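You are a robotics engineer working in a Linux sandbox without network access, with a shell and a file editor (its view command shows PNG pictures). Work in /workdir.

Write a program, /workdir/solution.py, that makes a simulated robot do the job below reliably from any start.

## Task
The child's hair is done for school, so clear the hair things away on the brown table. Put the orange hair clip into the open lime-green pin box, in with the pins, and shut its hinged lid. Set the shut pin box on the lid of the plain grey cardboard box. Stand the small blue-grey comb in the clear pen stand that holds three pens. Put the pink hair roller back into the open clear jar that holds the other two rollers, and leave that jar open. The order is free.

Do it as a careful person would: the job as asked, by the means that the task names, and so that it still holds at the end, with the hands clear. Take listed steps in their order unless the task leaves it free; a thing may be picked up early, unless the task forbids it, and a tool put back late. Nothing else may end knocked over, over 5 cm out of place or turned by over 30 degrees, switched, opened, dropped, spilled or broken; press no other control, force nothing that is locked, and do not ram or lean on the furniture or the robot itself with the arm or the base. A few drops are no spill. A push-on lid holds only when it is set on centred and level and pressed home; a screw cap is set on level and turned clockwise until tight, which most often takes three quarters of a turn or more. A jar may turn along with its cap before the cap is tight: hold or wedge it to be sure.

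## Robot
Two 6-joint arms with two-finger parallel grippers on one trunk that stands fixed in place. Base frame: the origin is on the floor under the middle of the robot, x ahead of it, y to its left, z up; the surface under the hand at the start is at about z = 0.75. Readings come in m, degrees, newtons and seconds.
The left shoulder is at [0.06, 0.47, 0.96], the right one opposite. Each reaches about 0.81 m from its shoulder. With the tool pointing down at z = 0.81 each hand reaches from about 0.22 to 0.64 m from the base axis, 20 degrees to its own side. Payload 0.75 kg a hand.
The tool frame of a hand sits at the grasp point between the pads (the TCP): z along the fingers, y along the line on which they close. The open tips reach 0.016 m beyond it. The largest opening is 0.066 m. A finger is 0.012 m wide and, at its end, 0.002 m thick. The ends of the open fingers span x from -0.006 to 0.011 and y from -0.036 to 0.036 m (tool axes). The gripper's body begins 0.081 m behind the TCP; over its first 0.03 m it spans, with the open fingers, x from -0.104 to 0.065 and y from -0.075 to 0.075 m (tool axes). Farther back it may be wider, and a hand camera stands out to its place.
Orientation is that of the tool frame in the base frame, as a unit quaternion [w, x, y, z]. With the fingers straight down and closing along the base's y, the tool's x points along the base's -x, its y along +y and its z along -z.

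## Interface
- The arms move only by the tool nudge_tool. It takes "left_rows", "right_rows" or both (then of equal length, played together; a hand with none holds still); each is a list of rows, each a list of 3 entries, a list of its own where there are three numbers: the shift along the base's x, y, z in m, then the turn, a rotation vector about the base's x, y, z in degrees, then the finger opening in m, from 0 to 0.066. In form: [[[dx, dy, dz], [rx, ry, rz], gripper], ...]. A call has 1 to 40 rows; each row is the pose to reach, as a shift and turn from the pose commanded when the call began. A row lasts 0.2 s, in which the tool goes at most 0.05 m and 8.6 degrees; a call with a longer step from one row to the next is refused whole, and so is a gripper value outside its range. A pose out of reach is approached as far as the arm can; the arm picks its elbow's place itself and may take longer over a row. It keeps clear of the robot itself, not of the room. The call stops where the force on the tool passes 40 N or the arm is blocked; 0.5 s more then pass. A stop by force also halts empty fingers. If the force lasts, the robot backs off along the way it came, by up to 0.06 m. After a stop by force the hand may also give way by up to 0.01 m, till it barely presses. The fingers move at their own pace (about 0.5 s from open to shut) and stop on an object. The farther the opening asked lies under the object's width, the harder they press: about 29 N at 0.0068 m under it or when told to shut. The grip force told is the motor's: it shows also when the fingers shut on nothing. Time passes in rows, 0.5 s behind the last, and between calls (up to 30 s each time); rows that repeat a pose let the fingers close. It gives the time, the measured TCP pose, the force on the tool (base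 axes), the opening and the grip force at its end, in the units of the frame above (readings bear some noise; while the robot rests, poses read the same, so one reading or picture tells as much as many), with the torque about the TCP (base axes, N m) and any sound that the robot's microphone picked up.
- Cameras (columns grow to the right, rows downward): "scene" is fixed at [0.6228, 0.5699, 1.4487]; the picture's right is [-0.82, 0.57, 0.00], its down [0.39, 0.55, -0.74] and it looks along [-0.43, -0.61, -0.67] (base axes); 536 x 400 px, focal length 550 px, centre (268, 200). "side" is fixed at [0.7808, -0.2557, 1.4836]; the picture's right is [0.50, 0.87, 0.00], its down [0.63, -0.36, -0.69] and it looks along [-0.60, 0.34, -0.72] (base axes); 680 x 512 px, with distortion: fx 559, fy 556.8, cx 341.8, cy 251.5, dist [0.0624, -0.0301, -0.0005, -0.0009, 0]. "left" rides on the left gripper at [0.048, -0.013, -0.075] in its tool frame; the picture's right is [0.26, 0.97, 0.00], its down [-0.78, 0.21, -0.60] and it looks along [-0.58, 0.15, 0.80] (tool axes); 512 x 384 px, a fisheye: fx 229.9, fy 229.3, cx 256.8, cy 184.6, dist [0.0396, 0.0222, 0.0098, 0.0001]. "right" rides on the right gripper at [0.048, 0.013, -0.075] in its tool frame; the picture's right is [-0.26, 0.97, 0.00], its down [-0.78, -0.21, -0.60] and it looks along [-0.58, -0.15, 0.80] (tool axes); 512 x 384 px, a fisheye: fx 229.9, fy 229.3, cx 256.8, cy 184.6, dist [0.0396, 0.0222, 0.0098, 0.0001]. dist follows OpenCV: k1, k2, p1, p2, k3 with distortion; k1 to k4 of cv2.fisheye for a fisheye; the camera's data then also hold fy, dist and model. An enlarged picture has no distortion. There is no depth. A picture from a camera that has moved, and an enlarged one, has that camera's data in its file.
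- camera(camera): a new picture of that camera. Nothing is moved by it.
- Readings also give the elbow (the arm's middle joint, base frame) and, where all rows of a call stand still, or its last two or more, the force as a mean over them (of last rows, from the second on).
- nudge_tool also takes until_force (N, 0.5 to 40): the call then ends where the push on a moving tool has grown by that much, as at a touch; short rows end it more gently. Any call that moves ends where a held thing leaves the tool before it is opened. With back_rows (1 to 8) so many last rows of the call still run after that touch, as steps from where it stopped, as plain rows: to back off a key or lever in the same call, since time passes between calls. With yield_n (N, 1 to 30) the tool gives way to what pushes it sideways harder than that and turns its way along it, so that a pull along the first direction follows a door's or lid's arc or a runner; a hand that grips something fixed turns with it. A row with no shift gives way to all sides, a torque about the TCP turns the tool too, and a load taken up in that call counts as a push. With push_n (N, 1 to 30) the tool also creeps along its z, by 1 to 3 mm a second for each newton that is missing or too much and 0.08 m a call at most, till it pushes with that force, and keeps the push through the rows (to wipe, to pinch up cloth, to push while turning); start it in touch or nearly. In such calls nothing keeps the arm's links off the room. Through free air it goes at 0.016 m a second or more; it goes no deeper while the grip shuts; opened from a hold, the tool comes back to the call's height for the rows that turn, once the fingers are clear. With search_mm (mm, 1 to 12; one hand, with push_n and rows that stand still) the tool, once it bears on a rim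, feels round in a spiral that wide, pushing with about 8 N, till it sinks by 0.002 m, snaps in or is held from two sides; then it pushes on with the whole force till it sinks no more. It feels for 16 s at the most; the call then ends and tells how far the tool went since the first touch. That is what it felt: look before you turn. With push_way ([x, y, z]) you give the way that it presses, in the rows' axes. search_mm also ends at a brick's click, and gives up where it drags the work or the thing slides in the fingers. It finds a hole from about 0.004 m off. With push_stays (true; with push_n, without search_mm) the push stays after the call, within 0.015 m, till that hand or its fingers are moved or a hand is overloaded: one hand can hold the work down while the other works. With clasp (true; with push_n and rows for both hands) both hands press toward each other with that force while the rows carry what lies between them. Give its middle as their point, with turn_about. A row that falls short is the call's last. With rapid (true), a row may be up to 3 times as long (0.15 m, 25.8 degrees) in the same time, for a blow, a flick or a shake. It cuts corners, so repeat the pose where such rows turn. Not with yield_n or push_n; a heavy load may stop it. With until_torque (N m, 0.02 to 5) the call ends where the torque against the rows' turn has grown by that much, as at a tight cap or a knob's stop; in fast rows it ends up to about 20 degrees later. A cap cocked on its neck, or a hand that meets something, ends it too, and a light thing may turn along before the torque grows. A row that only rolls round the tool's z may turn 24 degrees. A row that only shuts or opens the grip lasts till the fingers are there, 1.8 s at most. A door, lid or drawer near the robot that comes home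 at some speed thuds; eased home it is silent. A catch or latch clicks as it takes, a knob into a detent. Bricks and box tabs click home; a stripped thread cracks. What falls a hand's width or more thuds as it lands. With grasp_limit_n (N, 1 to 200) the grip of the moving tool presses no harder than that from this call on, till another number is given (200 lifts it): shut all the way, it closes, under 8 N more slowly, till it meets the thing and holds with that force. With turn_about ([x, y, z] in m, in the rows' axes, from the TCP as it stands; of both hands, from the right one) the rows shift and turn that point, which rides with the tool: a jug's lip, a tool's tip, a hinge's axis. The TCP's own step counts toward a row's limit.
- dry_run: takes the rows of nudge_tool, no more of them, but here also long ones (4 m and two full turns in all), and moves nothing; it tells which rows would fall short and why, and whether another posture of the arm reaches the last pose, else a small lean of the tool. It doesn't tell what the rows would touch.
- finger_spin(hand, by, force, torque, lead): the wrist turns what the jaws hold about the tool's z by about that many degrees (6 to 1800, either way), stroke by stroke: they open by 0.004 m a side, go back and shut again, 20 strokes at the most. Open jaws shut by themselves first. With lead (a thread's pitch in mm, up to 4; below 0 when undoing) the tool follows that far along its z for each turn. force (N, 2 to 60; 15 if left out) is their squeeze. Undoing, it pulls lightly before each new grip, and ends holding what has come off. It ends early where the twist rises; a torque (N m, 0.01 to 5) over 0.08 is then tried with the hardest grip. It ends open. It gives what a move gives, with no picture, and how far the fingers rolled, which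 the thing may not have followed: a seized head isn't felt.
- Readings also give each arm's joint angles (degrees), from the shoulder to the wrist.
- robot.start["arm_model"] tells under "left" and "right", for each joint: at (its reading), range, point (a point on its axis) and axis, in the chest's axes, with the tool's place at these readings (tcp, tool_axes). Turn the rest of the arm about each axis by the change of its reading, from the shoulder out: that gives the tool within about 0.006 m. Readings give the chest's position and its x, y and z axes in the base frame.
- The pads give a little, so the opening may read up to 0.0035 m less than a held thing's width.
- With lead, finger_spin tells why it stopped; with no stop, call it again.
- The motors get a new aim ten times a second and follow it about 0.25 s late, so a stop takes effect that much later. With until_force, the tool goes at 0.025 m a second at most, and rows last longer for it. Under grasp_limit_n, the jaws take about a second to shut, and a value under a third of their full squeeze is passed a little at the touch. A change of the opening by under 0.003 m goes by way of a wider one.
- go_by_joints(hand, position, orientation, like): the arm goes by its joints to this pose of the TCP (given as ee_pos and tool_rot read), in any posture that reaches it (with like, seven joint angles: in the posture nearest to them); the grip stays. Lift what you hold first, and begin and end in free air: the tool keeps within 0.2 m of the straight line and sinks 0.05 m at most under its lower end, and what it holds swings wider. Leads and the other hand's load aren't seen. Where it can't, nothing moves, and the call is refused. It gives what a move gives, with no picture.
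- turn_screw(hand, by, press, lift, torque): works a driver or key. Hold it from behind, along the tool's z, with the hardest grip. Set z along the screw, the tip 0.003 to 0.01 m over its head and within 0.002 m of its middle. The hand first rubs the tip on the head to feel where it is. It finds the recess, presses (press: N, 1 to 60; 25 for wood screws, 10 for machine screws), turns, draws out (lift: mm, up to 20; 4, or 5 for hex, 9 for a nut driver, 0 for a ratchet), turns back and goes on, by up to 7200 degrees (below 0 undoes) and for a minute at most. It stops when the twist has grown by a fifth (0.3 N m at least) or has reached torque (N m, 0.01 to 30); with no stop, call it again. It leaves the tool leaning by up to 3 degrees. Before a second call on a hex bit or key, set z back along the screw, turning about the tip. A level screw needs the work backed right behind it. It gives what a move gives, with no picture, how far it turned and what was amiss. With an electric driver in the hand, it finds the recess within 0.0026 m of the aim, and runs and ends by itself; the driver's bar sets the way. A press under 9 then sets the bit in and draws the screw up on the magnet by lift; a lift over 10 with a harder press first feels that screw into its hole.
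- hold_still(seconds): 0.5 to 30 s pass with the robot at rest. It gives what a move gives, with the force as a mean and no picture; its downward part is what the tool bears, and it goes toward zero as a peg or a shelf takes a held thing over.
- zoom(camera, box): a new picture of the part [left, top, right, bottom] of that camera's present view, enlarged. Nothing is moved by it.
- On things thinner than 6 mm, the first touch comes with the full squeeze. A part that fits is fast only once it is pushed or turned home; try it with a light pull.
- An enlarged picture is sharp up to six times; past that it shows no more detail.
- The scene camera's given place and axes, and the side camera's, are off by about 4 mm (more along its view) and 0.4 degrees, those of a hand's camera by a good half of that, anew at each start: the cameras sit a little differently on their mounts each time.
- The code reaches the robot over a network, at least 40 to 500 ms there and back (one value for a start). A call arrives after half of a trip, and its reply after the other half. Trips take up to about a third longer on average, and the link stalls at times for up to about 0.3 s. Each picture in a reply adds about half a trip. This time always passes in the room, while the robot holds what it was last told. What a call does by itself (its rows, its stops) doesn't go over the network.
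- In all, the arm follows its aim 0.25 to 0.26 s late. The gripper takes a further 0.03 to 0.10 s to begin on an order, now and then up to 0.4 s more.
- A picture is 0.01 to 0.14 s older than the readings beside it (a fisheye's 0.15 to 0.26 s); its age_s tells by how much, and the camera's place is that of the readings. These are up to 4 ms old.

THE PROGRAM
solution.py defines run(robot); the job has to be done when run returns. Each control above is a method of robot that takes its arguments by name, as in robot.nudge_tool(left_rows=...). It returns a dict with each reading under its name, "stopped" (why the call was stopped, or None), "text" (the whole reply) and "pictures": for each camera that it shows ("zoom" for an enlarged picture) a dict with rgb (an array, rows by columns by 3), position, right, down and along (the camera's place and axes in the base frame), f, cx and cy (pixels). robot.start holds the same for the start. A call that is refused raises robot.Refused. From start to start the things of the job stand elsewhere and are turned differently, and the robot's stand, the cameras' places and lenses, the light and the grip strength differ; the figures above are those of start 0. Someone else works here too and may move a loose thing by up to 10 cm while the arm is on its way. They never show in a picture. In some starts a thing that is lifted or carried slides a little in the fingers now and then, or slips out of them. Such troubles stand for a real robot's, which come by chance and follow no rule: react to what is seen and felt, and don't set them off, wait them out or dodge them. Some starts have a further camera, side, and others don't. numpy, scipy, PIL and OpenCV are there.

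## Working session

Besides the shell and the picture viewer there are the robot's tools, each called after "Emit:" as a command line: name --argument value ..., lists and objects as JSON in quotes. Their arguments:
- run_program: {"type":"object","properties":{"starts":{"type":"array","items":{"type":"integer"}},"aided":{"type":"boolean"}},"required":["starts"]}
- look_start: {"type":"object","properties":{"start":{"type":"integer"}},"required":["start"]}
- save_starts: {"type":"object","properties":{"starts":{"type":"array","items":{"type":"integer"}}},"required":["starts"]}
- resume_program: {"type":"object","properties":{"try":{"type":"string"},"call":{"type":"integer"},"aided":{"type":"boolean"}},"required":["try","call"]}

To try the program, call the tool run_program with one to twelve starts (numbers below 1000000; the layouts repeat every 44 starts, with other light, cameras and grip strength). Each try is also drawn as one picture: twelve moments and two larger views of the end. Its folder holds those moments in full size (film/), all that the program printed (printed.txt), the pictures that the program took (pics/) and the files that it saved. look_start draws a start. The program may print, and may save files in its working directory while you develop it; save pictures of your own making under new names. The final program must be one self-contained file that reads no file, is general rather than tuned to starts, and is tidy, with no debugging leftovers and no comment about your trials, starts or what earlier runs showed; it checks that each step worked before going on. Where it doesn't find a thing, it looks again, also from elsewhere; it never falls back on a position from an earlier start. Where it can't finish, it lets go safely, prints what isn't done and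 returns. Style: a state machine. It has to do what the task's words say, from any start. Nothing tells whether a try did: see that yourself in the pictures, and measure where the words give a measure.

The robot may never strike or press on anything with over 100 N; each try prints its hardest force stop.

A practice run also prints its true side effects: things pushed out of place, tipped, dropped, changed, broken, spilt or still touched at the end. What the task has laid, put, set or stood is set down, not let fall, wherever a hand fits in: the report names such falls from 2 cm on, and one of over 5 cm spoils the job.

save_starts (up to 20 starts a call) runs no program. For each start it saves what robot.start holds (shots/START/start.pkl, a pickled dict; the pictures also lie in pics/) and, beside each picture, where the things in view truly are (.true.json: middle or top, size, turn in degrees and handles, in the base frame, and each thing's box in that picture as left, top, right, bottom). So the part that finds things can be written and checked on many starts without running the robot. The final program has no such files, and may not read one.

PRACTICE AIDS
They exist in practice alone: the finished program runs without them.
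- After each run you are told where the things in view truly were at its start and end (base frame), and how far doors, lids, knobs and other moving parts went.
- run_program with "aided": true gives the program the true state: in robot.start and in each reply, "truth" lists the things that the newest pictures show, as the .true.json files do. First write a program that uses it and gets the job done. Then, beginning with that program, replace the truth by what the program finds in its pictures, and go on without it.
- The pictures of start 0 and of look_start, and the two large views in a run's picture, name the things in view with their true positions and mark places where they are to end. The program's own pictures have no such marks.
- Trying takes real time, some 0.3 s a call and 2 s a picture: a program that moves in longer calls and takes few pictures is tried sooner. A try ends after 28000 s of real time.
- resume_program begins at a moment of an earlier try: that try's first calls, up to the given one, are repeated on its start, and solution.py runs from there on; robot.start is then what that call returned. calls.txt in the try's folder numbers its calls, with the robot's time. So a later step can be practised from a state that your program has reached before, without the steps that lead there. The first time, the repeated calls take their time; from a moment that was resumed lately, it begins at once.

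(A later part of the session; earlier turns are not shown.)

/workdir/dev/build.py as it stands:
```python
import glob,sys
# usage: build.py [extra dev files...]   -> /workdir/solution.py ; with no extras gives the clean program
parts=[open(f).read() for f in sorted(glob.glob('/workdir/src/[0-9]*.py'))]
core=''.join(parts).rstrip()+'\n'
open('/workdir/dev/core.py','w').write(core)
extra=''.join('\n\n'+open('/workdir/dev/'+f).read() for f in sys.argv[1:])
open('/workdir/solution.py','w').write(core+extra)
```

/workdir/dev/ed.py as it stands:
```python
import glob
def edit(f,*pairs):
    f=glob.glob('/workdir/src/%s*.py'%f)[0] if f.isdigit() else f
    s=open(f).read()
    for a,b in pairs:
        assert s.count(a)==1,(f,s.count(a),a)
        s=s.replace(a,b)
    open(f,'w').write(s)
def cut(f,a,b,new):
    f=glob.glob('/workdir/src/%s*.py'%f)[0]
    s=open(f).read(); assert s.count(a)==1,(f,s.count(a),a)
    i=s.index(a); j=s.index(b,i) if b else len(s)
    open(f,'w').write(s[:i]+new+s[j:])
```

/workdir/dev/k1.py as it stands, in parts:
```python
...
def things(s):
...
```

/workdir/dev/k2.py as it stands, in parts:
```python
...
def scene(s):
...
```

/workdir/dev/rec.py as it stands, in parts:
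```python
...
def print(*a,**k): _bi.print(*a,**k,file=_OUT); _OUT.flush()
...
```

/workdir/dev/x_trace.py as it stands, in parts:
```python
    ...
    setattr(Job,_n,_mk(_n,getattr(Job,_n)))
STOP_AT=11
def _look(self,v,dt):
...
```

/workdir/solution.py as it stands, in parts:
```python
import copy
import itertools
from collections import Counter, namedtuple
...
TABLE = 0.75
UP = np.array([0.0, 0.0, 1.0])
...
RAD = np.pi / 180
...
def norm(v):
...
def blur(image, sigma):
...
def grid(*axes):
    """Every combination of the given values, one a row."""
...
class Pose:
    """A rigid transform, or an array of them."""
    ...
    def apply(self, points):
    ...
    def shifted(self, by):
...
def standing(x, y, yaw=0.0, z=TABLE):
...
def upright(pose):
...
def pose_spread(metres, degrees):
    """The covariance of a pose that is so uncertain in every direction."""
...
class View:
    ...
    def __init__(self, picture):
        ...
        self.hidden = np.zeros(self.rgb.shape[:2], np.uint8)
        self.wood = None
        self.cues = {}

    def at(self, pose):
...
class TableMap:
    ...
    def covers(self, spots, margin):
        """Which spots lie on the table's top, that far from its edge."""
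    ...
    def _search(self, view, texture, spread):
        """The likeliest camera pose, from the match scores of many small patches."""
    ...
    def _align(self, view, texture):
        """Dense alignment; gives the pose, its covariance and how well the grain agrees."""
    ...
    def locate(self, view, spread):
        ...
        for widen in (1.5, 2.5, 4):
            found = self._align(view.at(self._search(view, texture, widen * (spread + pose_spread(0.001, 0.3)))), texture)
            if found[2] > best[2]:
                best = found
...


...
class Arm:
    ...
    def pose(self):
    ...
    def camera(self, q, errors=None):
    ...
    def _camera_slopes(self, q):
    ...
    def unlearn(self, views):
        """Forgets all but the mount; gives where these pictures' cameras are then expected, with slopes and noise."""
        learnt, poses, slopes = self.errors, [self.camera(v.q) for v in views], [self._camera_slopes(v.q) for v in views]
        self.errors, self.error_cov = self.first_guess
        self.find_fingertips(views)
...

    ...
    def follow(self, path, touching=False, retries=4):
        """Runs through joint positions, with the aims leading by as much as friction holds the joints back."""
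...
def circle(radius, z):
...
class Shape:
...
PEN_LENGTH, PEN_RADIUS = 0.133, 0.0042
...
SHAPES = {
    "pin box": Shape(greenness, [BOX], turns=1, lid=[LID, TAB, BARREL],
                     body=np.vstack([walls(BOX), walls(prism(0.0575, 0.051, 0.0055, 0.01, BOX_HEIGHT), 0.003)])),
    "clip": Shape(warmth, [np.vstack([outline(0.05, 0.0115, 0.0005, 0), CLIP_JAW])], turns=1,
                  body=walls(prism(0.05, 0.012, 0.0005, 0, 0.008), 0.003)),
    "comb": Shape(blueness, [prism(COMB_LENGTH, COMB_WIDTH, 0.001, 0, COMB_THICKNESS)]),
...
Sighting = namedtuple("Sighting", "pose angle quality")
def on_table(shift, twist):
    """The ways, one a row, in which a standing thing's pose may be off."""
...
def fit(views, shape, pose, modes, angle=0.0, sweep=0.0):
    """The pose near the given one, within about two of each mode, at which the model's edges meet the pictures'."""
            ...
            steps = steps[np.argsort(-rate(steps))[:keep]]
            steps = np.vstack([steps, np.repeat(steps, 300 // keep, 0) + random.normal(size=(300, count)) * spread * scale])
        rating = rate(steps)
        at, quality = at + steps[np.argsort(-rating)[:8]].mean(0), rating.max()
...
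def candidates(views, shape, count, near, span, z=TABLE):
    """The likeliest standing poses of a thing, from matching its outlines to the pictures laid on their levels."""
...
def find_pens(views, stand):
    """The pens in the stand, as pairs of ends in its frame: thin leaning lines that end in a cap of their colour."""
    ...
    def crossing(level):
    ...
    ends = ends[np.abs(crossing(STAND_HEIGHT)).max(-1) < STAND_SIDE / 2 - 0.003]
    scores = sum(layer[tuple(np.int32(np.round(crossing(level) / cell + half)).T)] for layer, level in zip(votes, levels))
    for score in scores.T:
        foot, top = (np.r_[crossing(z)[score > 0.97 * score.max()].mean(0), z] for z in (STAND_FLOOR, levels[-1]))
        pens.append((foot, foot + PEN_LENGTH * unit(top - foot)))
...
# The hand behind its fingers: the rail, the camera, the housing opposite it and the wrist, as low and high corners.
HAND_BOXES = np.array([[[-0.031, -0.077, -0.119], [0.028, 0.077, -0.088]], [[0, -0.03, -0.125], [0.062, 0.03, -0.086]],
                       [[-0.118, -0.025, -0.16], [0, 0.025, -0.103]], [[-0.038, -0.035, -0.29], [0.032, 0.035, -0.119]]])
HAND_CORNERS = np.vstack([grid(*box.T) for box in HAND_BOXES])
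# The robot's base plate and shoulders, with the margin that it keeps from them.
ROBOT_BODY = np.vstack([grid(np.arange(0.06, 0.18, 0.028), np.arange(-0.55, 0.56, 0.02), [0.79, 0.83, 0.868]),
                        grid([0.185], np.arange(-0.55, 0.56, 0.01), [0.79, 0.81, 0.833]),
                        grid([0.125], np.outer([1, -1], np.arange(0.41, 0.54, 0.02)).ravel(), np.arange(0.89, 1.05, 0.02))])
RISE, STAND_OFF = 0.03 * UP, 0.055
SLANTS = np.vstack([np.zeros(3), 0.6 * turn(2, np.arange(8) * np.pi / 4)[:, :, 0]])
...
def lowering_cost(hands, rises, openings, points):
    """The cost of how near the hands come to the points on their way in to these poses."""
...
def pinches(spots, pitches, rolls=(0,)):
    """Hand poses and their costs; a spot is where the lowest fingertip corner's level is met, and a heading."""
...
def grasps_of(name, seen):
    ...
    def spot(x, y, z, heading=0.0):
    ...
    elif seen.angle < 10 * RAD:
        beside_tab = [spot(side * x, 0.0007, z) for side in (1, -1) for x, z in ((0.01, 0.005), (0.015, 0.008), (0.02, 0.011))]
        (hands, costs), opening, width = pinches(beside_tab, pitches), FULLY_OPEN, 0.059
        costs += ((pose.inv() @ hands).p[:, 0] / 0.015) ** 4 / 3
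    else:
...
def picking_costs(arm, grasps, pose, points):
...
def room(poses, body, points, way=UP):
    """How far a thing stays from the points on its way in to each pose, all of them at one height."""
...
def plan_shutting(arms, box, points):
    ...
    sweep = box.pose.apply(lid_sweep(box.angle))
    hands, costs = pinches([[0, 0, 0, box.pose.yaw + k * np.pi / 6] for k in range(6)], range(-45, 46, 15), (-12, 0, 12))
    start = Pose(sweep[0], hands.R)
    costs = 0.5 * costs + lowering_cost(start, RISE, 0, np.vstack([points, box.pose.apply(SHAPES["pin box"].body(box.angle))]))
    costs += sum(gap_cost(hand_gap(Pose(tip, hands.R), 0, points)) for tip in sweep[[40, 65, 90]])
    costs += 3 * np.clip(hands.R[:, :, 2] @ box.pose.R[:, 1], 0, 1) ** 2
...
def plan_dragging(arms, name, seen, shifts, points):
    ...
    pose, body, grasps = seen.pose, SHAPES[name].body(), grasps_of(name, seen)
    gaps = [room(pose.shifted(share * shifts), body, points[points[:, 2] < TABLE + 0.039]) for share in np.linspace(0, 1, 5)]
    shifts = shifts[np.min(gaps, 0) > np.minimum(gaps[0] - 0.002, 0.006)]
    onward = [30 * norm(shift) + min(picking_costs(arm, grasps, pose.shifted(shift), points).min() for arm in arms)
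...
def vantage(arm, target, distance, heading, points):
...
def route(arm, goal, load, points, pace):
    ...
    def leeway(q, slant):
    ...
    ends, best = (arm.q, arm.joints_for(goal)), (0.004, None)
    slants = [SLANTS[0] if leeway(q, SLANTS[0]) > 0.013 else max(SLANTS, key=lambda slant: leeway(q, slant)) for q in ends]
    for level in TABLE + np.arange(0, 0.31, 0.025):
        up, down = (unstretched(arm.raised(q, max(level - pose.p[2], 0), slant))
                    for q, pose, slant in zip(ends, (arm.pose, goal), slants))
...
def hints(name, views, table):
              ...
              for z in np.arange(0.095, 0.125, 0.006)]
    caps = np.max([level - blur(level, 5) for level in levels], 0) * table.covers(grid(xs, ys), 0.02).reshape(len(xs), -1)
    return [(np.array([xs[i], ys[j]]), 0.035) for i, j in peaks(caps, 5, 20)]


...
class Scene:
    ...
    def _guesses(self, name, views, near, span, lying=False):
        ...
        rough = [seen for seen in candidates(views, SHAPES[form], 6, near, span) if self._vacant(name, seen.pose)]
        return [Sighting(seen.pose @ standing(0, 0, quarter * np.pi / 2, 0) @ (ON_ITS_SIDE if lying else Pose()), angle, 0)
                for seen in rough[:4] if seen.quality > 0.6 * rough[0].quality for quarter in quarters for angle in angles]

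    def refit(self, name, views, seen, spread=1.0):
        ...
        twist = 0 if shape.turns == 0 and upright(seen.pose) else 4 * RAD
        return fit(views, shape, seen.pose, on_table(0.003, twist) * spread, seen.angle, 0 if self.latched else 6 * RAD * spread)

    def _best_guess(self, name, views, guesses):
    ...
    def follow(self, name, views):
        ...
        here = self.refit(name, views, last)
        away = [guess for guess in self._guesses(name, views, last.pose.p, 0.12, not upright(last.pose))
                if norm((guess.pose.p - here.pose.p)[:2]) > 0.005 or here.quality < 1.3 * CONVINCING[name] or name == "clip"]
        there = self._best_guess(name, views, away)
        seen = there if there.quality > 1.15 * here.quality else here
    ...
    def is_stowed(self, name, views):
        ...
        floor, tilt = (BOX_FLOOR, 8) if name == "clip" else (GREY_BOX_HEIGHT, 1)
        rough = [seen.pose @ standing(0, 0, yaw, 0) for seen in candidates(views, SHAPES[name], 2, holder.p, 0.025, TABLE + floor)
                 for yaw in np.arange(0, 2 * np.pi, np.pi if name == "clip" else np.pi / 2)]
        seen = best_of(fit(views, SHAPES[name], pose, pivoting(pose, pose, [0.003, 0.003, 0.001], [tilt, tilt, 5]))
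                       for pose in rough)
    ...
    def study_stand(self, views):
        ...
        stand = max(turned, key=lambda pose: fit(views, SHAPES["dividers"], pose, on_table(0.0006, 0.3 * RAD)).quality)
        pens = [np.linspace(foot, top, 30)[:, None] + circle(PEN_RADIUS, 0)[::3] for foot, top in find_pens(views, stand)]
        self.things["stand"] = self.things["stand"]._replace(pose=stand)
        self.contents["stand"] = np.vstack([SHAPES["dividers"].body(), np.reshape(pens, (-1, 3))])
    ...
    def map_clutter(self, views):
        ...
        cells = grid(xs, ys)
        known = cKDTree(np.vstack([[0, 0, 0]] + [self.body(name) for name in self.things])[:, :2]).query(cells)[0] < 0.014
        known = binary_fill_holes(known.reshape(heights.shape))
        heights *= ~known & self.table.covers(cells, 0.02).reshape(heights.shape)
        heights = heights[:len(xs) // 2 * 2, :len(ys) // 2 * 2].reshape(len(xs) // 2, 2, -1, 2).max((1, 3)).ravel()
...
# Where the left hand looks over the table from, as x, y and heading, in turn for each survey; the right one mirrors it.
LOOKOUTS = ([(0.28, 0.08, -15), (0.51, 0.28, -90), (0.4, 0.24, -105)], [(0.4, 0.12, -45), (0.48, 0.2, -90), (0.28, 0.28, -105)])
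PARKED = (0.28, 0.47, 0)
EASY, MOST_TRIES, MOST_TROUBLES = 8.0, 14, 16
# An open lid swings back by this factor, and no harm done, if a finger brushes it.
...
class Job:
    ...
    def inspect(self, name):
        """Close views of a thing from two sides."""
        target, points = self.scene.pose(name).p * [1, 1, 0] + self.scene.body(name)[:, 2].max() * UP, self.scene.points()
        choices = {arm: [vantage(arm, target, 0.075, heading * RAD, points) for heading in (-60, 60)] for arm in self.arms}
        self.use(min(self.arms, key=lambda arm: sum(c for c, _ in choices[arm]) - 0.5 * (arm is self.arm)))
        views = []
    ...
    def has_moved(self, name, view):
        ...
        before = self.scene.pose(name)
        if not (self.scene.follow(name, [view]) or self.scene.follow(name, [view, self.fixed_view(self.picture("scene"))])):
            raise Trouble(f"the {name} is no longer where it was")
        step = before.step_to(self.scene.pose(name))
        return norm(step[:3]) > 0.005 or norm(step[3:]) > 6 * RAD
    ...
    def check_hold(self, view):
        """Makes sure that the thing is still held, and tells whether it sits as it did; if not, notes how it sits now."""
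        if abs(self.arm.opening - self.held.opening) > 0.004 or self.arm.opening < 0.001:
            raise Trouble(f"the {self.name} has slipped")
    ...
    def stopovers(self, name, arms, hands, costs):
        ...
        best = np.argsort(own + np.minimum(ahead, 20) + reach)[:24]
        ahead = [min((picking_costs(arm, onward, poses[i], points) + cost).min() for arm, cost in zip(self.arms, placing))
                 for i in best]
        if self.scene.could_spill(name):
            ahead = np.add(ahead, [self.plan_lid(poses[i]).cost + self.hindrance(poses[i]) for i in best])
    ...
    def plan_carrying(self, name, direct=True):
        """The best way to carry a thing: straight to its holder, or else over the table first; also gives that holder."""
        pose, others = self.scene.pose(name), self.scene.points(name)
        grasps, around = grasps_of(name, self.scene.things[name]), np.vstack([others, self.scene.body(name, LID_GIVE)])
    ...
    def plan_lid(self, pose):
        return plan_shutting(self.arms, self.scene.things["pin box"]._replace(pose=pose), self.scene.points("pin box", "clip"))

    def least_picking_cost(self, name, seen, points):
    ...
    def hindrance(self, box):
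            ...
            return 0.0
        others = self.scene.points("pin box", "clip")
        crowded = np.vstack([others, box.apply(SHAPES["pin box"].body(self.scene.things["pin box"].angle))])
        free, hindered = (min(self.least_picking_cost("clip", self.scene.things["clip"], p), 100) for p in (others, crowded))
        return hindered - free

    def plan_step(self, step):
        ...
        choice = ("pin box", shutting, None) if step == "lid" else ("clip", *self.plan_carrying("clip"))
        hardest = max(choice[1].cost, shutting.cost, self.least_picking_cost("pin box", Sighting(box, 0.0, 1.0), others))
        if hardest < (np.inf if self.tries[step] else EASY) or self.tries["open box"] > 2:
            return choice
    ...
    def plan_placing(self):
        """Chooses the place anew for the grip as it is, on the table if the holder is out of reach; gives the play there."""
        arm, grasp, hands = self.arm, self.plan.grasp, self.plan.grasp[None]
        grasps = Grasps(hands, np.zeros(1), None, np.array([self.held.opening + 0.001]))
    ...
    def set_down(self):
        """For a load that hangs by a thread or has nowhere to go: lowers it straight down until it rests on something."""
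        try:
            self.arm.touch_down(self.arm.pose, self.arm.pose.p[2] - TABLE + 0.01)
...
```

```bash
cd /workdir/dev; cat > /tmp/tidy.py <<'E'
from ed import *
edit('10',('import copy\nimport itertools','''"""Clears the hair things away: roller into the jar, comb into the pen stand, clip into the pin box, which is then
shut and set on the grey box.

The hand cameras are placed by matching the table's wood grain to a map made at the start, which also teaches each
arm how far its readings are off. Things are found by fitting their outlines to the pictures. Grasps and places are
chosen by cost, for reach and for room. The state machine at the end of the file runs

    survey -> choose -> pick -> deliver -> verify -> choose -> ... -> finish

with shut and drag in place of pick and deliver where a step needs them, and recover after any trouble.
"""

import copy
import itertools'''))
edit('20',('''            found = self._align(view.at(self._search(view, texture, widen * (spread + pose_spread(0.001, 0.3)))), texture)
''','''            rough = self._search(view, texture, widen * (spread + pose_spread(0.001, 0.3)))
            found = self._align(view.at(rough), texture)
'''),
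('''        self.wood = None
        self.cues = {}
''','''        self.wood, self.cues = None, {}
        # For a hand's picture: the arm's joint positions, and whether the picture matched the table's map.
        self.q, self.located = None, False
'''))
edit('30',('''        learnt, poses, slopes = self.errors, [self.camera(v.q) for v in views], [self._camera_slopes(v.q) for v in views]
''','''        learnt = self.errors
        poses, slopes = [self.camera(v.q) for v in views], [self._camera_slopes(v.q) for v in views]
'''))
edit('50',('''            steps = np.vstack([steps, np.repeat(steps, 300 // keep, 0) + random.normal(size=(300, count)) * spread * scale])
''','''            noise = random.normal(size=(300, count)) * spread * scale
            steps = np.vstack([steps, np.repeat(steps, 300 // keep, 0) + noise])
'''),
('''    scores = sum(layer[tuple(np.int32(np.round(crossing(level) / cell + half)).T)] for layer, level in zip(votes, levels))
''','''    scores = sum(layer[tuple(np.int32(np.round(crossing(level) / cell + half)).T)]
                 for layer, level in zip(votes, levels))
'''))
edit('60',('''HAND_BOXES = np.array([[[-0.031, -0.077, -0.119], [0.028, 0.077, -0.088]], [[0, -0.03, -0.125], [0.062, 0.03, -0.086]],
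                       [[-0.118, -0.025, -0.16], [0, 0.025, -0.103]], [[-0.038, -0.035, -0.29], [0.032, 0.035, -0.119]]])
''','''HAND_BOXES = np.array([[[-0.031, -0.077, -0.119], [0.028, 0.077, -0.088]],
                       [[0, -0.03, -0.125], [0.062, 0.03, -0.086]],
                       [[-0.118, -0.025, -0.16], [0, 0.025, -0.103]],
                       [[-0.038, -0.035, -0.29], [0.032, 0.035, -0.119]]])
'''),
('''                        grid([0.125], np.outer([1, -1], np.arange(0.41, 0.54, 0.02)).ravel(), np.arange(0.89, 1.05, 0.02))])
''','''                        *(grid([0.125], side * np.arange(0.41, 0.54, 0.02), np.arange(0.89, 1.05, 0.02))
                          for side in (1, -1))])
'''),
('''        beside_tab = [spot(side * x, 0.0007, z) for side in (1, -1) for x, z in ((0.01, 0.005), (0.015, 0.008), (0.02, 0.011))]
''','''        beside_tab = [spot(side * x, 0.0007, z) for side in (1, -1)
                      for x, z in ((0.01, 0.005), (0.015, 0.008), (0.02, 0.011))]
'''),
('''    hands, costs = pinches([[0, 0, 0, box.pose.yaw + k * np.pi / 6] for k in range(6)], range(-45, 46, 15), (-12, 0, 12))
    start = Pose(sweep[0], hands.R)
    costs = 0.5 * costs + lowering_cost(start, RISE, 0, np.vstack([points, box.pose.apply(SHAPES["pin box"].body(box.angle))]))
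''','''    spots = [[0, 0, 0, box.pose.yaw + k * np.pi / 6] for k in range(6)]
    hands, costs = pinches(spots, range(-45, 46, 15), (-12, 0, 12))
    start, body = Pose(sweep[0], hands.R), box.pose.apply(SHAPES["pin box"].body(box.angle))
    costs = 0.5 * costs + lowering_cost(start, RISE, 0, np.vstack([points, body]))
'''),
('''    gaps = [room(pose.shifted(share * shifts), body, points[points[:, 2] < TABLE + 0.039]) for share in np.linspace(0, 1, 5)]
''','''    low = points[points[:, 2] < TABLE + 0.039]
    gaps = [room(pose.shifted(share * shifts), body, low) for share in np.linspace(0, 1, 5)]
'''),
('''    slants = [SLANTS[0] if leeway(q, SLANTS[0]) > 0.013 else max(SLANTS, key=lambda slant: leeway(q, slant)) for q in ends]
''','''    slants = [SLANTS[0] if leeway(q, SLANTS[0]) > 0.013 else max(SLANTS, key=lambda slant: leeway(q, slant))
              for q in ends]
'''))
edit('70',('''    caps = np.max([level - blur(level, 5) for level in levels], 0) * table.covers(grid(xs, ys), 0.02).reshape(len(xs), -1)
''','''    caps = np.max([level - blur(level, 5) for level in levels], 0)
    caps *= table.covers(grid(xs, ys), 0.02).reshape(len(xs), -1)
'''),
('''        return [Sighting(seen.pose @ standing(0, 0, quarter * np.pi / 2, 0) @ (ON_ITS_SIDE if lying else Pose()), angle, 0)
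                for seen in rough[:4] if seen.quality > 0.6 * rough[0].quality for quarter in quarters for angle in angles]
''','''        ways = [standing(0, 0, quarter * np.pi / 2, 0) @ (ON_ITS_SIDE if lying else Pose()) for quarter in quarters]
        return [Sighting(seen.pose @ way, angle, 0) for seen in rough[:4] if seen.quality > 0.6 * rough[0].quality
                for way in ways for angle in angles]
'''),
('''        return fit(views, shape, seen.pose, on_table(0.003, twist) * spread, seen.angle, 0 if self.latched else 6 * RAD * spread)
''','''        sweep = 0 if self.latched else 6 * RAD
        return fit(views, shape, seen.pose, on_table(0.003, twist) * spread, seen.angle, sweep * spread)
'''),
('''        away = [guess for guess in self._guesses(name, views, last.pose.p, 0.12, not upright(last.pose))
                if norm((guess.pose.p - here.pose.p)[:2]) > 0.005 or here.quality < 1.3 * CONVINCING[name] or name == "clip"]
''','''        doubtful = here.quality < 1.3 * CONVINCING[name] or name == "clip"
        away = [guess for guess in self._guesses(name, views, last.pose.p, 0.12, not upright(last.pose))
                if doubtful or norm((guess.pose.p - here.pose.p)[:2]) > 0.005]
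'''),
('''        rough = [seen.pose @ standing(0, 0, yaw, 0) for seen in candidates(views, SHAPES[name], 2, holder.p, 0.025, TABLE + floor)
''','''        rough = [seen.pose @ standing(0, 0, yaw, 0)
                 for seen in candidates(views, SHAPES[name], 2, holder.p, 0.025, TABLE + floor)
'''),
('''        pens = [np.linspace(foot, top, 30)[:, None] + circle(PEN_RADIUS, 0)[::3] for foot, top in find_pens(views, stand)]
''','''        pens = [np.linspace(*ends, 30)[:, None] + circle(PEN_RADIUS, 0)[::3] for ends in find_pens(views, stand)]
'''),
('''        known = cKDTree(np.vstack([[0, 0, 0]] + [self.body(name) for name in self.things])[:, :2]).query(cells)[0] < 0.014
        known = binary_fill_holes(known.reshape(heights.shape))
''','''        bodies = np.vstack([[0, 0, 0]] + [self.body(name) for name in self.things])
        known = binary_fill_holes((cKDTree(bodies[:, :2]).query(cells)[0] < 0.014).reshape(heights.shape))
'''))
edit('80',('''LOOKOUTS = ([(0.28, 0.08, -15), (0.51, 0.28, -90), (0.4, 0.24, -105)], [(0.4, 0.12, -45), (0.48, 0.2, -90), (0.28, 0.28, -105)])
''','''LOOKOUTS = ([(0.28, 0.08, -15), (0.51, 0.28, -90), (0.4, 0.24, -105)],
            [(0.4, 0.12, -45), (0.48, 0.2, -90), (0.28, 0.28, -105)])
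'''),
('''        target, points = self.scene.pose(name).p * [1, 1, 0] + self.scene.body(name)[:, 2].max() * UP, self.scene.points()
        choices = {arm: [vantage(arm, target, 0.075, heading * RAD, points) for heading in (-60, 60)] for arm in self.arms}
''','''        target = self.scene.pose(name).p * [1, 1, 0] + self.scene.body(name)[:, 2].max() * UP
        points, headings = self.scene.points(), (-60 * RAD, 60 * RAD)
        choices = {arm: [vantage(arm, target, 0.075, heading, points) for heading in headings] for arm in self.arms}
'''),
('''        if not (self.scene.follow(name, [view]) or self.scene.follow(name, [view, self.fixed_view(self.picture("scene"))])):
''','''        if not (self.scene.follow(name, [view])
                or self.scene.follow(name, [view, self.fixed_view(self.picture("scene"))])):
'''),
('''        """Makes sure that the thing is still held, and tells whether it sits as it did; if not, notes how it sits now."""
''','''        """Makes sure that the thing is still held, notes how it sits, and tells whether that is as before."""
'''),
('''        ahead = [min((picking_costs(arm, onward, poses[i], points) + cost).min() for arm, cost in zip(self.arms, placing))
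                 for i in best]
''','''        ahead = [min((picking_costs(arm, onward, poses[i], points) + cost).min()
                     for arm, cost in zip(self.arms, placing)) for i in best]
'''),
('''        """The best way to carry a thing: straight to its holder, or else over the table first; also gives that holder."""
''','''        """The best way to carry a thing, and its holder if it goes straight there and not over the table first."""
'''),
('''        return plan_shutting(self.arms, self.scene.things["pin box"]._replace(pose=pose), self.scene.points("pin box", "clip"))
''','''        box = self.scene.things["pin box"]._replace(pose=pose)
        return plan_shutting(self.arms, box, self.scene.points("pin box", "clip"))
'''),
('''        others = self.scene.points("pin box", "clip")
        crowded = np.vstack([others, box.apply(SHAPES["pin box"].body(self.scene.things["pin box"].angle))])
        free, hindered = (min(self.least_picking_cost("clip", self.scene.things["clip"], p), 100) for p in (others, crowded))
''','''        clip, others = self.scene.things["clip"], self.scene.points("pin box", "clip")
        crowded = np.vstack([others, box.apply(SHAPES["pin box"].body(self.scene.things["pin box"].angle))])
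        free, hindered = (min(self.least_picking_cost("clip", clip, points), 100) for points in (others, crowded))
'''),
('''        hardest = max(choice[1].cost, shutting.cost, self.least_picking_cost("pin box", Sighting(box, 0.0, 1.0), others))
''','''        taking = self.least_picking_cost("pin box", Sighting(box, 0.0, 1.0), others)
        hardest = max(choice[1].cost, shutting.cost, taking)
'''),
('''        """Chooses the place anew for the grip as it is, on the table if the holder is out of reach; gives the play there."""
''','''        """Chooses the place anew for the grip as it is, on the table if need be; gives the fingers' play there."""
'''),
('''        """For a load that hangs by a thread or has nowhere to go: lowers it straight down until it rests on something."""
''','''        """Lowers a load that is badly held or has nowhere to go straight down, until it rests on something."""
'''))
E
PYTHONPATH=. python3 /tmp/tidy.py && python3 build.py && awk 'length>120{print FILENAME":"FNR}' /workdir/solution.py; python3 -c "import core; print(core.ROBOT_BODY.shape)"; cp ../solution.py ../clean_051.py; python3 build.py x_trace.py rec.py; sed -i 's/^STOP_AT=11/STOP_AT=99/' x_trace.py; python3 build.py x_trace.py rec.py
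```

```text
(1302, 3)
```

```bash
cd /workdir/dev; python3 build.py; cmp ../solution.py ../clean_051.py && echo same; df -h /workdir | tail -1; du -sh /workdir/runs
```

```text
same
/dev/vda        252G   12G   70G  15% /
10G	/workdir/runs
```

Emit:
run_program --starts '[132,133,134,135,136,137,138,139]'

```text
start 132: the program ran to its end; ended at 381 s after 195 calls; force stops 0; side effects: none; picture: runs/051_start132/film.png
truly, at the start (base frame, m): orange hair clip middle [0.334, -0.096, 0.751], turned -64.0 degrees; pin box middle [0.397, -0.107, 0.76], turned 137.0 degrees; pin box lid middle [0.37, -0.136, 0.799], turned to 101.1 degrees (shut 0.0, open 115.0); gift box lid middle [0.54, 0.04, 0.811], turned -90.0 degrees; fine comb middle [0.251, 0.2, 0.751], turned -90.0 degrees; pen stand middle [0.42, 0.23, 0.788], turned -90.0 degrees; hair roller middle [0.213, -0.072, 0.78], turned 87.0 degrees; roller jar middle [0.4, 0.1, 0.794], turned -90.0 degrees; orange hair clip jaw middle [0.335, -0.098, 0.758], turned to -0.0 degrees (shut 0.0, open 26.0); hair pin middle [0.388, -0.117, 0.755], turned 142.0 degrees; hair pin middle [0.397, -0.107, 0.755], turned 137.0 degrees; hair pin middle [0.407, -0.096, 0.755], turned 133.0 degrees; pen middle [0.413, 0.203, 0.811], turned -91.0 degrees; hair roller middle [0.392, 0.114, 0.784], turned -145.0 degrees; pen middle [0.413, 0.236, 0.812], turned -87.0 degrees; hair roller middle [0.415, 0.1, 0.784], turned -145.0 degrees
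truly, at the end (base frame, m): orange hair clip middle [0.541, 0.039, 0.82], turned -46.0 degrees; pin box middle [0.542, 0.038, 0.823], turned -180.0 degrees; pin box lid middle [0.542, 0.039, 0.837], turned to -0.0 degrees (shut 0.0, open 115.0); gift box lid middle [0.54, 0.04, 0.811], turned -90.0 degrees; fine comb middle [0.406, 0.222, 0.806], turned -90.0 degrees; pen stand middle [0.42, 0.23, 0.788], turned -90.0 degrees; hair roller middle [0.391, 0.089, 0.784], turned 116.0 degrees; roller jar middle [0.4, 0.1, 0.794], turned -90.0 degrees; pen middle [0.413, 0.236, 0.813], turned -86.0 degrees; pen middle [0.43, 0.242, 0.808], turned -89.0 degrees; folded notice middle [0.523, 0.444, 0.765], its own corners [[0.44, 0.408, 0.75], [0.46, 0.392, 0.807], [0.561, 0.516, 0.807], [0.541, 0.533, 0.75]], 53% lying open; pen middle [0.413, 0.203, 0.812], turned -91.0 degrees; hair piece middle [0.51, -0.325, 0.753], its own corners [[0.491, -0.185, 0.753], [0.471, -0.425, 0.753], [0.543, -0.465, 0.753], [0.529, -0.185, 0.753]], 100% lying open; hairbrush middle [0.598, -0.358, 0.77], turned -90.0 degrees; charging plug middle [0.524, 0.245, 0.753], turned 141.0 degrees; phone middle [0.596, 0.353, 0.754], turned 141.0 degrees
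truly, parts that move: pin box lid turns from 0 (shut) to 115 (open) degrees: 101.1 at the start, 0 to 101.1 on the way, -0 at the end; orange hair clip jaw turns from 0 (shut) to 26 (open) degrees: -0 at the start, -0 to -0 on the way, -0 at the end; section clip jaw turns from 0 (shut) to 26 (open) degrees: -0 at the start, -0 to -0 on the way, -0 at the end

start 133: the program ran to its end; ended at 514 s after 271 calls; force stops 0; side effects: none; picture: runs/051_start133/film.png
truly, at the start (base frame, m): orange hair clip middle [0.506, -0.211, 0.751], turned 165.0 degrees; pin box middle [0.636, -0.174, 0.76], turned 109.0 degrees; pin box lid middle [0.599, -0.187, 0.799], turned to 101.1 degrees (shut 0.0, open 115.0); gift box lid middle [0.601, 0.092, 0.811], turned -45.0 degrees; fine comb middle [0.284, 0.001, 0.751], turned -45.0 degrees; pen stand middle [0.382, 0.142, 0.788], turned -45.0 degrees; hair roller middle [0.557, -0.128, 0.78], turned 38.0 degrees; roller jar middle [0.46, 0.036, 0.794], turned -45.0 degrees; pen middle [0.373, 0.141, 0.812], turned -42.0 degrees; pen middle [0.396, 0.118, 0.811], turned -46.0 degrees; pen middle [0.381, 0.157, 0.808], turned -44.0 degrees; hair roller middle [0.445, 0.04, 0.784], turned -99.0 degrees; hair roller middle [0.471, 0.046, 0.784], turned -99.0 degrees; charging plug middle [0.444, 0.225, 0.753], turned -174.0 degrees; gift box middle [0.601, 0.092, 0.779], turned -45.0 degrees; folded notice middle [0.304, 0.366, 0.765], its own corners [[0.27, 0.282, 0.75], [0.295, 0.284, 0.807], [0.279, 0.443, 0.807], [0.253, 0.441, 0.75]], 53% lying open
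truly, at the end (base frame, m): orange hair clip middle [0.604, 0.092, 0.82], turned -107.0 degrees; pin box middle [0.604, 0.091, 0.823], turned 120.0 degrees; pin box lid middle [0.604, 0.091, 0.837], turned to -0.0 degrees (shut 0.0, open 115.0); gift box lid middle [0.601, 0.092, 0.811], turned -45.0 degrees; fine comb middle [0.374, 0.127, 0.801], turned -44.0 degrees; pen stand middle [0.382, 0.142, 0.788], turned -45.0 degrees; hair roller middle [0.463, 0.025, 0.784], turned 38.0 degrees; roller jar middle [0.461, 0.035, 0.794], turned -45.0 degrees; folded notice middle [0.304, 0.366, 0.765], its own corners [[0.27, 0.282, 0.75], [0.295, 0.284, 0.807], [0.279, 0.443, 0.807], [0.253, 0.441, 0.75]], 53% lying open; phone middle [0.419, 0.352, 0.754], turned -174.0 degrees; pen middle [0.381, 0.157, 0.808], turned -44.0 degrees; charging plug middle [0.444, 0.225, 0.753], turned -174.0 degrees; pen middle [0.373, 0.141, 0.813], turned -41.0 degrees; pen middle [0.396, 0.118, 0.811], turned -46.0 degrees; right wardrobe door middle [-0.001, 0.811, 1.019], turned to 0.0 degrees (shut 0.0, open 88.0)
truly, parts that move: pin box lid turns from 0 (shut) to 115 (open) degrees: 101.1 at the start, -0 to 104.7 on the way, -0 at the end; orange hair clip jaw turns from 0 (shut) to 26 (open) degrees: -0 at the start, -0 to -0 on the way, -0 at the end; right wardrobe door turns from 0 (shut) to 88 (open) degrees: 0 at the start, 0 to 0 on the way, 0 at the end; card wallet flap turns from 0 (shut) to 170 (open) degrees: -0 at the start, -0 to -0 on the way, -0 at the end

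start 134: the program ran to its end; ended at 354 s after 194 calls; force stops 0; side effects: none; picture: runs/051_start134/film.png
truly, at the start (base frame, m): orange hair clip middle [0.469, -0.21, 0.751], turned 107.0 degrees; pin box middle [0.447, -0.046, 0.76], turned 98.0 degrees; pin box lid middle [0.407, -0.051, 0.799], turned to 101.1 degrees (shut 0.0, open 115.0); gift box lid middle [0.59, 0.09, 0.811], turned -90.0 degrees; fine comb middle [0.301, 0.25, 0.751], turned -90.0 degrees; pen stand middle [0.47, 0.28, 0.788], turned -90.0 degrees; hair roller middle [0.37, -0.007, 0.78], turned 98.0 degrees; roller jar middle [0.45, 0.15, 0.794], turned -90.0 degrees; hair roller middle [0.442, 0.164, 0.784], turned -145.0 degrees; hair roller middle [0.465, 0.15, 0.784], turned -145.0 degrees; pen middle [0.463, 0.253, 0.811], turned -91.0 degrees; pen middle [0.463, 0.286, 0.812], turned -87.0 degrees; pen middle [0.48, 0.292, 0.808], turned -89.0 degrees; hair pin middle [0.433, -0.047, 0.755], turned 103.0 degrees; hair pin middle [0.447, -0.046, 0.755], turned 98.0 degrees; hair pin middle [0.461, -0.044, 0.755], turned 93.0 degrees
truly, at the end (base frame, m): orange hair clip middle [0.591, 0.088, 0.82], turned 151.0 degrees; pin box middle [0.591, 0.091, 0.823], turned 121.0 degrees; pin box lid middle [0.591, 0.091, 0.837], turned to -0.0 degrees (shut 0.0, open 115.0); gift box lid middle [0.59, 0.09, 0.811], turned -90.0 degrees; fine comb middle [0.454, 0.272, 0.802], turned 90.0 degrees; pen stand middle [0.47, 0.28, 0.788], turned -90.0 degrees; hair roller middle [0.445, 0.138, 0.784], turned 53.0 degrees; roller jar middle [0.45, 0.15, 0.794], turned -90.0 degrees; pen middle [0.464, 0.286, 0.813], turned -85.0 degrees; pen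 middle [0.48, 0.292, 0.808], turned -89.0 degrees; pen middle [0.464, 0.253, 0.812], turned -91.0 degrees; folded notice middle [0.573, 0.494, 0.765], its own corners [[0.49, 0.458, 0.75], [0.51, 0.442, 0.807], [0.611, 0.566, 0.807], [0.591, 0.583, 0.75]], 53% lying open; hair roller middle [0.442, 0.164, 0.784], turned -145.0 degrees; charging plug middle [0.574, 0.295, 0.753], turned 141.0 degrees; hair piece middle [0.56, -0.275, 0.753], its own corners [[0.541, -0.135, 0.753], [0.521, -0.375, 0.753], [0.593, -0.415, 0.753], [0.579, -0.135, 0.753]], 100% lying open; hair roller middle [0.465, 0.15, 0.784], turned -145.0 degrees
truly, parts that move: pin box lid turns from 0 (shut) to 115 (open) degrees: 101.1 at the start, 0 to 101.1 on the way, -0 at the end; orange hair clip jaw turns from 0 (shut) to 26 (open) degrees: -0 at the start, -0 to -0 on the way, -0 at the end; section clip jaw turns from 0 (shut) to 26 (open) degrees: -0 at the start, -0 to -0 on the way, -0 at the end

start 135: the program ran to its end; ended at 524 s after 234 calls; force stops 0; side effects: none; picture: runs/051_start135/film.png
truly, at the start (base frame, m): orange hair clip middle [0.509, -0.167, 0.751], turned 116.0 degrees; pin box middle [0.627, -0.067, 0.76], turned -125.0 degrees; pin box lid middle [0.659, -0.09, 0.799], turned to 101.1 degrees (shut 0.0, open 115.0); gift box lid middle [0.601, 0.163, 0.811], turned -45.0 degrees; fine comb middle [0.284, 0.071, 0.751], turned -45.0 degrees; pen stand middle [0.382, 0.212, 0.788], turned -45.0 degrees; hair roller middle [0.423, -0.096, 0.78], turned 45.0 degrees; roller jar middle [0.46, 0.106, 0.794], turned -45.0 degrees; pen middle [0.373, 0.211, 0.812], turned -42.0 degrees; pen middle [0.396, 0.188,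 0.811], turned -46.0 degrees; pen middle [0.381, 0.228, 0.808], turned -44.0 degrees; hair roller middle [0.445, 0.11, 0.784], turned -100.0 degrees; hair roller middle [0.471, 0.117, 0.784], turned -100.0 degrees; orange hair clip jaw middle [0.508, -0.164, 0.758], turned to -0.0 degrees (shut 0.0, open 26.0); charging plug middle [0.445, 0.296, 0.753], turned -174.0 degrees; hair pin middle [0.614, -0.059, 0.755], turned -130.0 degrees
truly, at the end (base frame, m): orange hair clip middle [0.601, 0.16, 0.82], turned -82.0 degrees; pin box middle [0.603, 0.163, 0.823], turned -44.0 degrees; pin box lid middle [0.603, 0.163, 0.837], turned to -0.0 degrees (shut 0.0, open 115.0); gift box lid middle [0.602, 0.162, 0.811], turned -45.0 degrees; fine comb middle [0.375, 0.198, 0.801], turned -44.0 degrees; pen stand middle [0.382, 0.212, 0.788], turned -45.0 degrees; hair roller middle [0.464, 0.091, 0.784], turned 30.0 degrees; roller jar middle [0.46, 0.105, 0.794], turned -46.0 degrees; folded notice middle [0.304, 0.436, 0.765], its own corners [[0.27, 0.352, 0.75], [0.295, 0.355, 0.807], [0.279, 0.514, 0.807], [0.253, 0.511, 0.75]], 53% lying open; phone middle [0.419, 0.423, 0.754], turned -174.0 degrees; pen middle [0.381, 0.228, 0.808], turned -44.0 degrees; pen middle [0.374, 0.212, 0.813], turned -40.0 degrees; charging plug middle [0.445, 0.296, 0.753], turned -174.0 degrees; pen middle [0.396, 0.188, 0.811], turned -46.0 degrees
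truly, parts that move: pin box lid turns from 0 (shut) to 115 (open) degrees: 101.1 at the start, 0 to 101.6 on the way, -0 at the end; orange hair clip jaw turns from 0 (shut) to 26 (open) degrees: -0 at the start, -0 to -0 on the way, -0 at the end; radio tuning knob turns from 0 (shut) to 270 (open) degrees: 0 at the start, 0 to 0 on the way, 0 at the end

start 136: the program ran to its end; ended at 499 s after 275 calls; force stops 0; side effects: none; picture: runs/051_start136/film.png
truly, at the start (base frame, m): orange hair clip middle [0.491, -0.158, 0.751], turned 41.0 degrees; pin box middle [0.582, -0.148, 0.76], turned -153.0 degrees; pin box lid middle [0.6, -0.184, 0.799], turned to 101.1 degrees (shut 0.0, open 115.0); gift box lid middle [0.601, 0.092, 0.811], turned -45.0 degrees; fine comb middle [0.284, 0.001, 0.751], turned -45.0 degrees; pen stand middle [0.382, 0.141, 0.788], turned -45.0 degrees; hair roller middle [0.486, -0.116, 0.78], turned 12.0 degrees; roller jar middle [0.46, 0.035, 0.794], turned -45.0 degrees; pen middle [0.396, 0.118, 0.811], turned -46.0 degrees; pen middle [0.373, 0.141, 0.812], turned -42.0 degrees; pen middle [0.381, 0.157, 0.808], turned -44.0 degrees; hair roller middle [0.445, 0.04, 0.784], turned -100.0 degrees; hair roller middle [0.471, 0.046, 0.784], turned -100.0 degrees; orange hair clip jaw middle [0.493, -0.157, 0.758], turned to -0.0 degrees (shut 0.0, open 26.0); charging plug middle [0.445, 0.225, 0.753], turned -174.0 degrees; gift box middle [0.601, 0.092, 0.779], turned -45.0 degrees
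truly, at the end (base frame, m): orange hair clip middle [0.605, 0.089, 0.82], turned -59.0 degrees; pin box middle [0.606, 0.09, 0.823], turned 166.0 degrees; pin box lid middle [0.606, 0.091, 0.837], turned to -0.0 degrees (shut 0.0, open 115.0); gift box lid middle [0.601, 0.092, 0.811], turned -45.0 degrees; fine comb middle [0.375, 0.126, 0.801], turned -46.0 degrees; pen stand middle [0.382, 0.141, 0.788], turned -45.0 degrees; hair roller middle [0.463, 0.025, 0.784], turned 43.0 degrees; roller jar middle [0.46, 0.036, 0.794], turned -45.0 degrees; folded notice middle [0.304, 0.366, 0.765], its own corners [[0.27, 0.282, 0.75], [0.295, 0.284, 0.807], [0.279, 0.443, 0.807], [0.253, 0.441, 0.75]], 53% lying open; phone middle [0.419, 0.352, 0.754], turned -174.0 degrees; pen middle [0.381, 0.157, 0.808], turned -44.0 degrees; charging plug middle [0.445, 0.225, 0.753], turned -174.0 degrees; pen middle [0.373, 0.141, 0.813], turned -41.0 degrees; pen middle [0.396, 0.118, 0.812], turned -51.0 degrees; right wardrobe door middle [-0.001, 0.811, 1.019], turned to 0.0 degrees (shut 0.0, open 88.0)
truly, parts that move: pin box lid turns from 0 (shut) to 115 (open) degrees: 101.1 at the start, 0 to 101.1 on the way, -0 at the end; orange hair clip jaw turns from 0 (shut) to 26 (open) degrees: -0 at the start, -0 to -0 on the way, -0 at the end; right wardrobe door turns from 0 (shut) to 88 (open) degrees: 0 at the start, 0 to 0 on the way, 0 at the end; card wallet flap turns from 0 (shut) to 170 (open) degrees: -0 at the start, -0 to -0 on the way, -0 at the end

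start 137: the program ran to its end; ended at 532 s after 229 calls; force stops 0; side effects: none; picture: runs/051_start137/film.png
truly, at the start (base frame, m): orange hair clip middle [0.265, -0.233, 0.751], turned -91.0 degrees; pin box middle [0.396, -0.111, 0.76], turned 78.0 degrees; pin box lid middle [0.358, -0.102, 0.799], turned to 101.1 degrees (shut 0.0, open 115.0); gift box lid middle [0.59, -0.01, 0.811], turned -90.0 degrees; fine comb middle [0.301, 0.15, 0.751], turned -90.0 degrees; pen stand middle [0.47, 0.18, 0.788], turned -90.0 degrees; hair roller middle [0.319, -0.142, 0.78], turned 129.0 degrees; roller jar middle [0.45, 0.05, 0.794], turned -90.0 degrees; pen middle [0.463, 0.153, 0.811], turned -91.0 degrees; hair roller middle [0.442, 0.063, 0.784], turned -145.0 degrees; pen middle [0.463, 0.186, 0.812], turned -87.0 degrees; hair roller middle [0.466, 0.05, 0.784], turned -145.0 degrees; pen middle [0.48, 0.192, 0.808], turned -89.0 degrees; orange hair clip jaw middle [0.265, -0.236, 0.758], turned to -0.0 degrees (shut 0.0, open 26.0); hair pin middle [0.383, -0.108, 0.755], turned 83.0 degrees; hair pin middle [0.397, -0.111, 0.755], turned 78.0 degrees
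truly, at the end (base frame, m): orange hair clip middle [0.59, -0.012, 0.82], turned -152.0 degrees; pin box middle [0.591, -0.011, 0.823], turned 75.0 degrees; pin box lid middle [0.592, -0.011, 0.837], turned to -0.0 degrees (shut 0.0, open 115.0); gift box lid middle [0.59, -0.01, 0.811], turned -90.0 degrees; fine comb middle [0.454, 0.174, 0.801], turned 90.0 degrees; pen stand middle [0.47, 0.18, 0.788], turned -90.0 degrees; hair roller middle [0.446, 0.037, 0.784], turned 173.0 degrees; roller jar middle [0.451, 0.049, 0.794], turned -90.0 degrees; hair piece middle [0.56, -0.375, 0.753], its own corners [[0.541, -0.235, 0.753], [0.521, -0.475, 0.753], [0.593, -0.515, 0.753], [0.579, -0.235, 0.753]], 100% lying open; folded notice middle [0.574, 0.393, 0.765], its own corners [[0.49, 0.358, 0.75], [0.51, 0.342, 0.807], [0.611, 0.466, 0.807], [0.591, 0.483, 0.75]], 53% lying open; pen middle [0.464, 0.186, 0.813], turned -86.0 degrees; pen middle [0.48, 0.192, 0.808], turned -89.0 degrees; pen middle [0.463, 0.153, 0.811], turned -90.0 degrees; hairbrush middle [0.648, -0.408, 0.77], turned -90.0 degrees
truly, parts that move: pin box lid turns from 0 (shut) to 115 (open) degrees: 101.1 at the start, 0 to 101.1 on the way, -0 at the end; orange hair clip jaw turns from 0 (shut) to 26 (open) degrees: -0 at the start, -0 to -0 on the way, -0 at the end

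start 138: the program ran to its end; ended at 667 s after 315 calls; force stops 0; side effects: none; picture: runs/051_start138/film.png
truly, at the start (base frame, m): orange hair clip middle [0.559, -0.081, 0.751], turned -16.0 degrees; pin box middle [0.522, 0.042, 0.76], turned -135.0 degrees; pin box lid middle [0.55, 0.014, 0.799], turned to 101.1 degrees (shut 0.0, open 115.0); gift box lid middle [0.601, 0.163, 0.811], turned -45.0 degrees; fine comb middle [0.284, 0.071, 0.751], turned -45.0 degrees; pen stand middle [0.382, 0.212, 0.788], turned -45.0 degrees; hair roller middle [0.51, -0.091, 0.78], turned 42.0 degrees; roller jar middle [0.46, 0.106, 0.794], turned -45.0 degrees; pen middle [0.373, 0.211, 0.812], turned -42.0 degrees; pen middle [0.396, 0.188, 0.811], turned -46.0 degrees; pen middle [0.381, 0.228, 0.808], turned -44.0 degrees; hair roller middle [0.445, 0.11, 0.784], turned -100.0 degrees; hair roller middle [0.471, 0.117, 0.784], turned -100.0 degrees; charging plug middle [0.445, 0.296, 0.753], turned -174.0 degrees; hair pin middle [0.512, 0.052, 0.755], turned -140.0 degrees; hair pin middle [0.522, 0.043, 0.755], turned -135.0 degrees
truly, at the end (base frame, m): orange hair clip middle [0.609, 0.156, 0.819], turned 31.0 degrees; pin box middle [0.605, 0.16, 0.823], turned -149.0 degrees; pin box lid middle [0.605, 0.161, 0.837], turned to -0.0 degrees (shut 0.0, open 115.0); gift box lid middle [0.601, 0.162, 0.811], turned -45.0 degrees; fine comb middle [0.374, 0.198, 0.801], turned -44.0 degrees; pen stand middle [0.382, 0.212, 0.788], turned -45.0 degrees; hair roller middle [0.465, 0.094, 0.784], turned 72.0 degrees; roller jar middle [0.462, 0.106, 0.794], turned -46.0 degrees; folded notice middle [0.304, 0.436,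 0.765], its own corners [[0.27, 0.352, 0.75], [0.295, 0.355, 0.807], [0.279, 0.514, 0.807], [0.253, 0.511, 0.75]], 53% lying open; phone middle [0.419, 0.423, 0.754], turned -174.0 degrees; pen middle [0.381, 0.228, 0.808], turned -44.0 degrees; pen middle [0.373, 0.212, 0.813], turned -40.0 degrees; charging plug middle [0.445, 0.296, 0.753], turned -174.0 degrees; pen middle [0.396, 0.188, 0.811], turned -45.0 degrees; radio tuning knob middle [0.662, 0.443, 0.777], turned to 0.0 degrees (shut 0.0, open 270.0)
truly, parts that move: pin box lid turns from 0 (shut) to 115 (open) degrees: 101.1 at the start, -0 to 101.1 on the way, -0 at the end; orange hair clip jaw turns from 0 (shut) to 26 (open) degrees: -0 at the start, -0 to -0 on the way, -0 at the end; radio tuning knob turns from 0 (shut) to 270 (open) degrees: 0 at the start, 0 to 0 on the way, 0 at the end

start 139: the program ran to its end; ended at 517 s after 274 calls; force stops 0; side effects: none; picture: runs/051_start139/film.png
truly, at the start (base frame, m): orange hair clip middle [0.646, -0.206, 0.751], turned -143.0 degrees; pin box middle [0.505, -0.001, 0.76], turned -138.0 degrees; pin box lid middle [0.532, -0.031, 0.799], turned to 101.1 degrees (shut 0.0, open 115.0); gift box lid middle [0.566, 0.128, 0.811], turned -45.0 degrees; fine comb middle [0.248, 0.036, 0.751], turned -45.0 degrees; pen stand middle [0.346, 0.177, 0.788], turned -45.0 degrees; hair roller middle [0.491, -0.08, 0.78], turned 93.0 degrees; roller jar middle [0.424, 0.071, 0.794], turned -45.0 degrees; pen middle [0.337, 0.176, 0.812], turned -42.0 degrees; pen middle [0.36, 0.153, 0.811], turned -46.0 degrees; pen middle [0.345, 0.193, 0.808], turned -44.0 degrees; hair roller middle [0.409, 0.075, 0.784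], turned -99.0 degrees; hair roller middle [0.435, 0.082, 0.784], turned -99.0 degrees; charging plug middle [0.409, 0.261, 0.753], turned -174.0 degrees; folded notice middle [0.269, 0.401, 0.765], its own corners [[0.234, 0.317, 0.75], [0.26, 0.32, 0.807], [0.243, 0.479, 0.807], [0.218, 0.476, 0.75]], 53% lying open; phone middle [0.384, 0.388, 0.754], turned -174.0 degrees
truly, at the end (base frame, m): orange hair clip middle [0.569, 0.128, 0.82], turned -137.0 degrees; pin box middle [0.569, 0.126, 0.823], turned -165.0 degrees; pin box lid middle [0.569, 0.127, 0.837], turned to -0.0 degrees (shut 0.0, open 115.0); gift box lid middle [0.566, 0.128, 0.811], turned -45.0 degrees; fine comb middle [0.34, 0.162, 0.801], turned -44.0 degrees; pen stand middle [0.346, 0.177, 0.788], turned -45.0 degrees; hair roller middle [0.428, 0.056, 0.784], turned 87.0 degrees; roller jar middle [0.424, 0.07, 0.794], turned -44.0 degrees; folded notice middle [0.269, 0.401, 0.765], its own corners [[0.234, 0.317, 0.75], [0.26, 0.32, 0.807], [0.243, 0.479, 0.807], [0.218, 0.476, 0.75]], 53% lying open; phone middle [0.384, 0.388, 0.754], turned -174.0 degrees; pen middle [0.345, 0.193, 0.808], turned -44.0 degrees; pen middle [0.338, 0.177, 0.813], turned -41.0 degrees; charging plug middle [0.409, 0.261, 0.753], turned -174.0 degrees; pen middle [0.361, 0.153, 0.811], turned -42.0 degrees; radio tuning knob middle [0.627, 0.407, 0.777], turned to 0.0 degrees (shut 0.0, open 270.0); trinket box lid middle [0.692, 0.5, 0.904], turned to -0.0 degrees (shut 0.0, open 105.0)
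truly, parts that move: pin box lid turns from 0 (shut) to 115 (open) degrees: 101.1 at the start, 0 to 101.4 on the way, -0 at the end; radio tuning knob turns from 0 (shut) to 270 (open) degrees: 0 at the start, 0 to 0 on the way, 0 at the end; trinket box lid turns from 0 (shut) to 105 (open) degrees: -0 at the start, -0 to -0 on the way, -0 at the end; orange hair clip jaw turns from 0 (shut) to 26 (open) degrees: -0 at the start, -0 to -0 on the way, -0 at the end; card wallet flap turns from 0 (shut) to 170 (open) degrees: -0 at the start, -0 to -0 on the way, -0 at the end
```

```bash
cd /workdir/runs; for d in 051_*; do echo "$d: $(cat $d/printed.txt | tr '\n' ';' | cut -c1-400)"; done
```

```text
051_start132: 
051_start133: 
051_start134: 
051_start135: 
051_start136: 
051_start137: 
051_start138: 
051_start139: 
```

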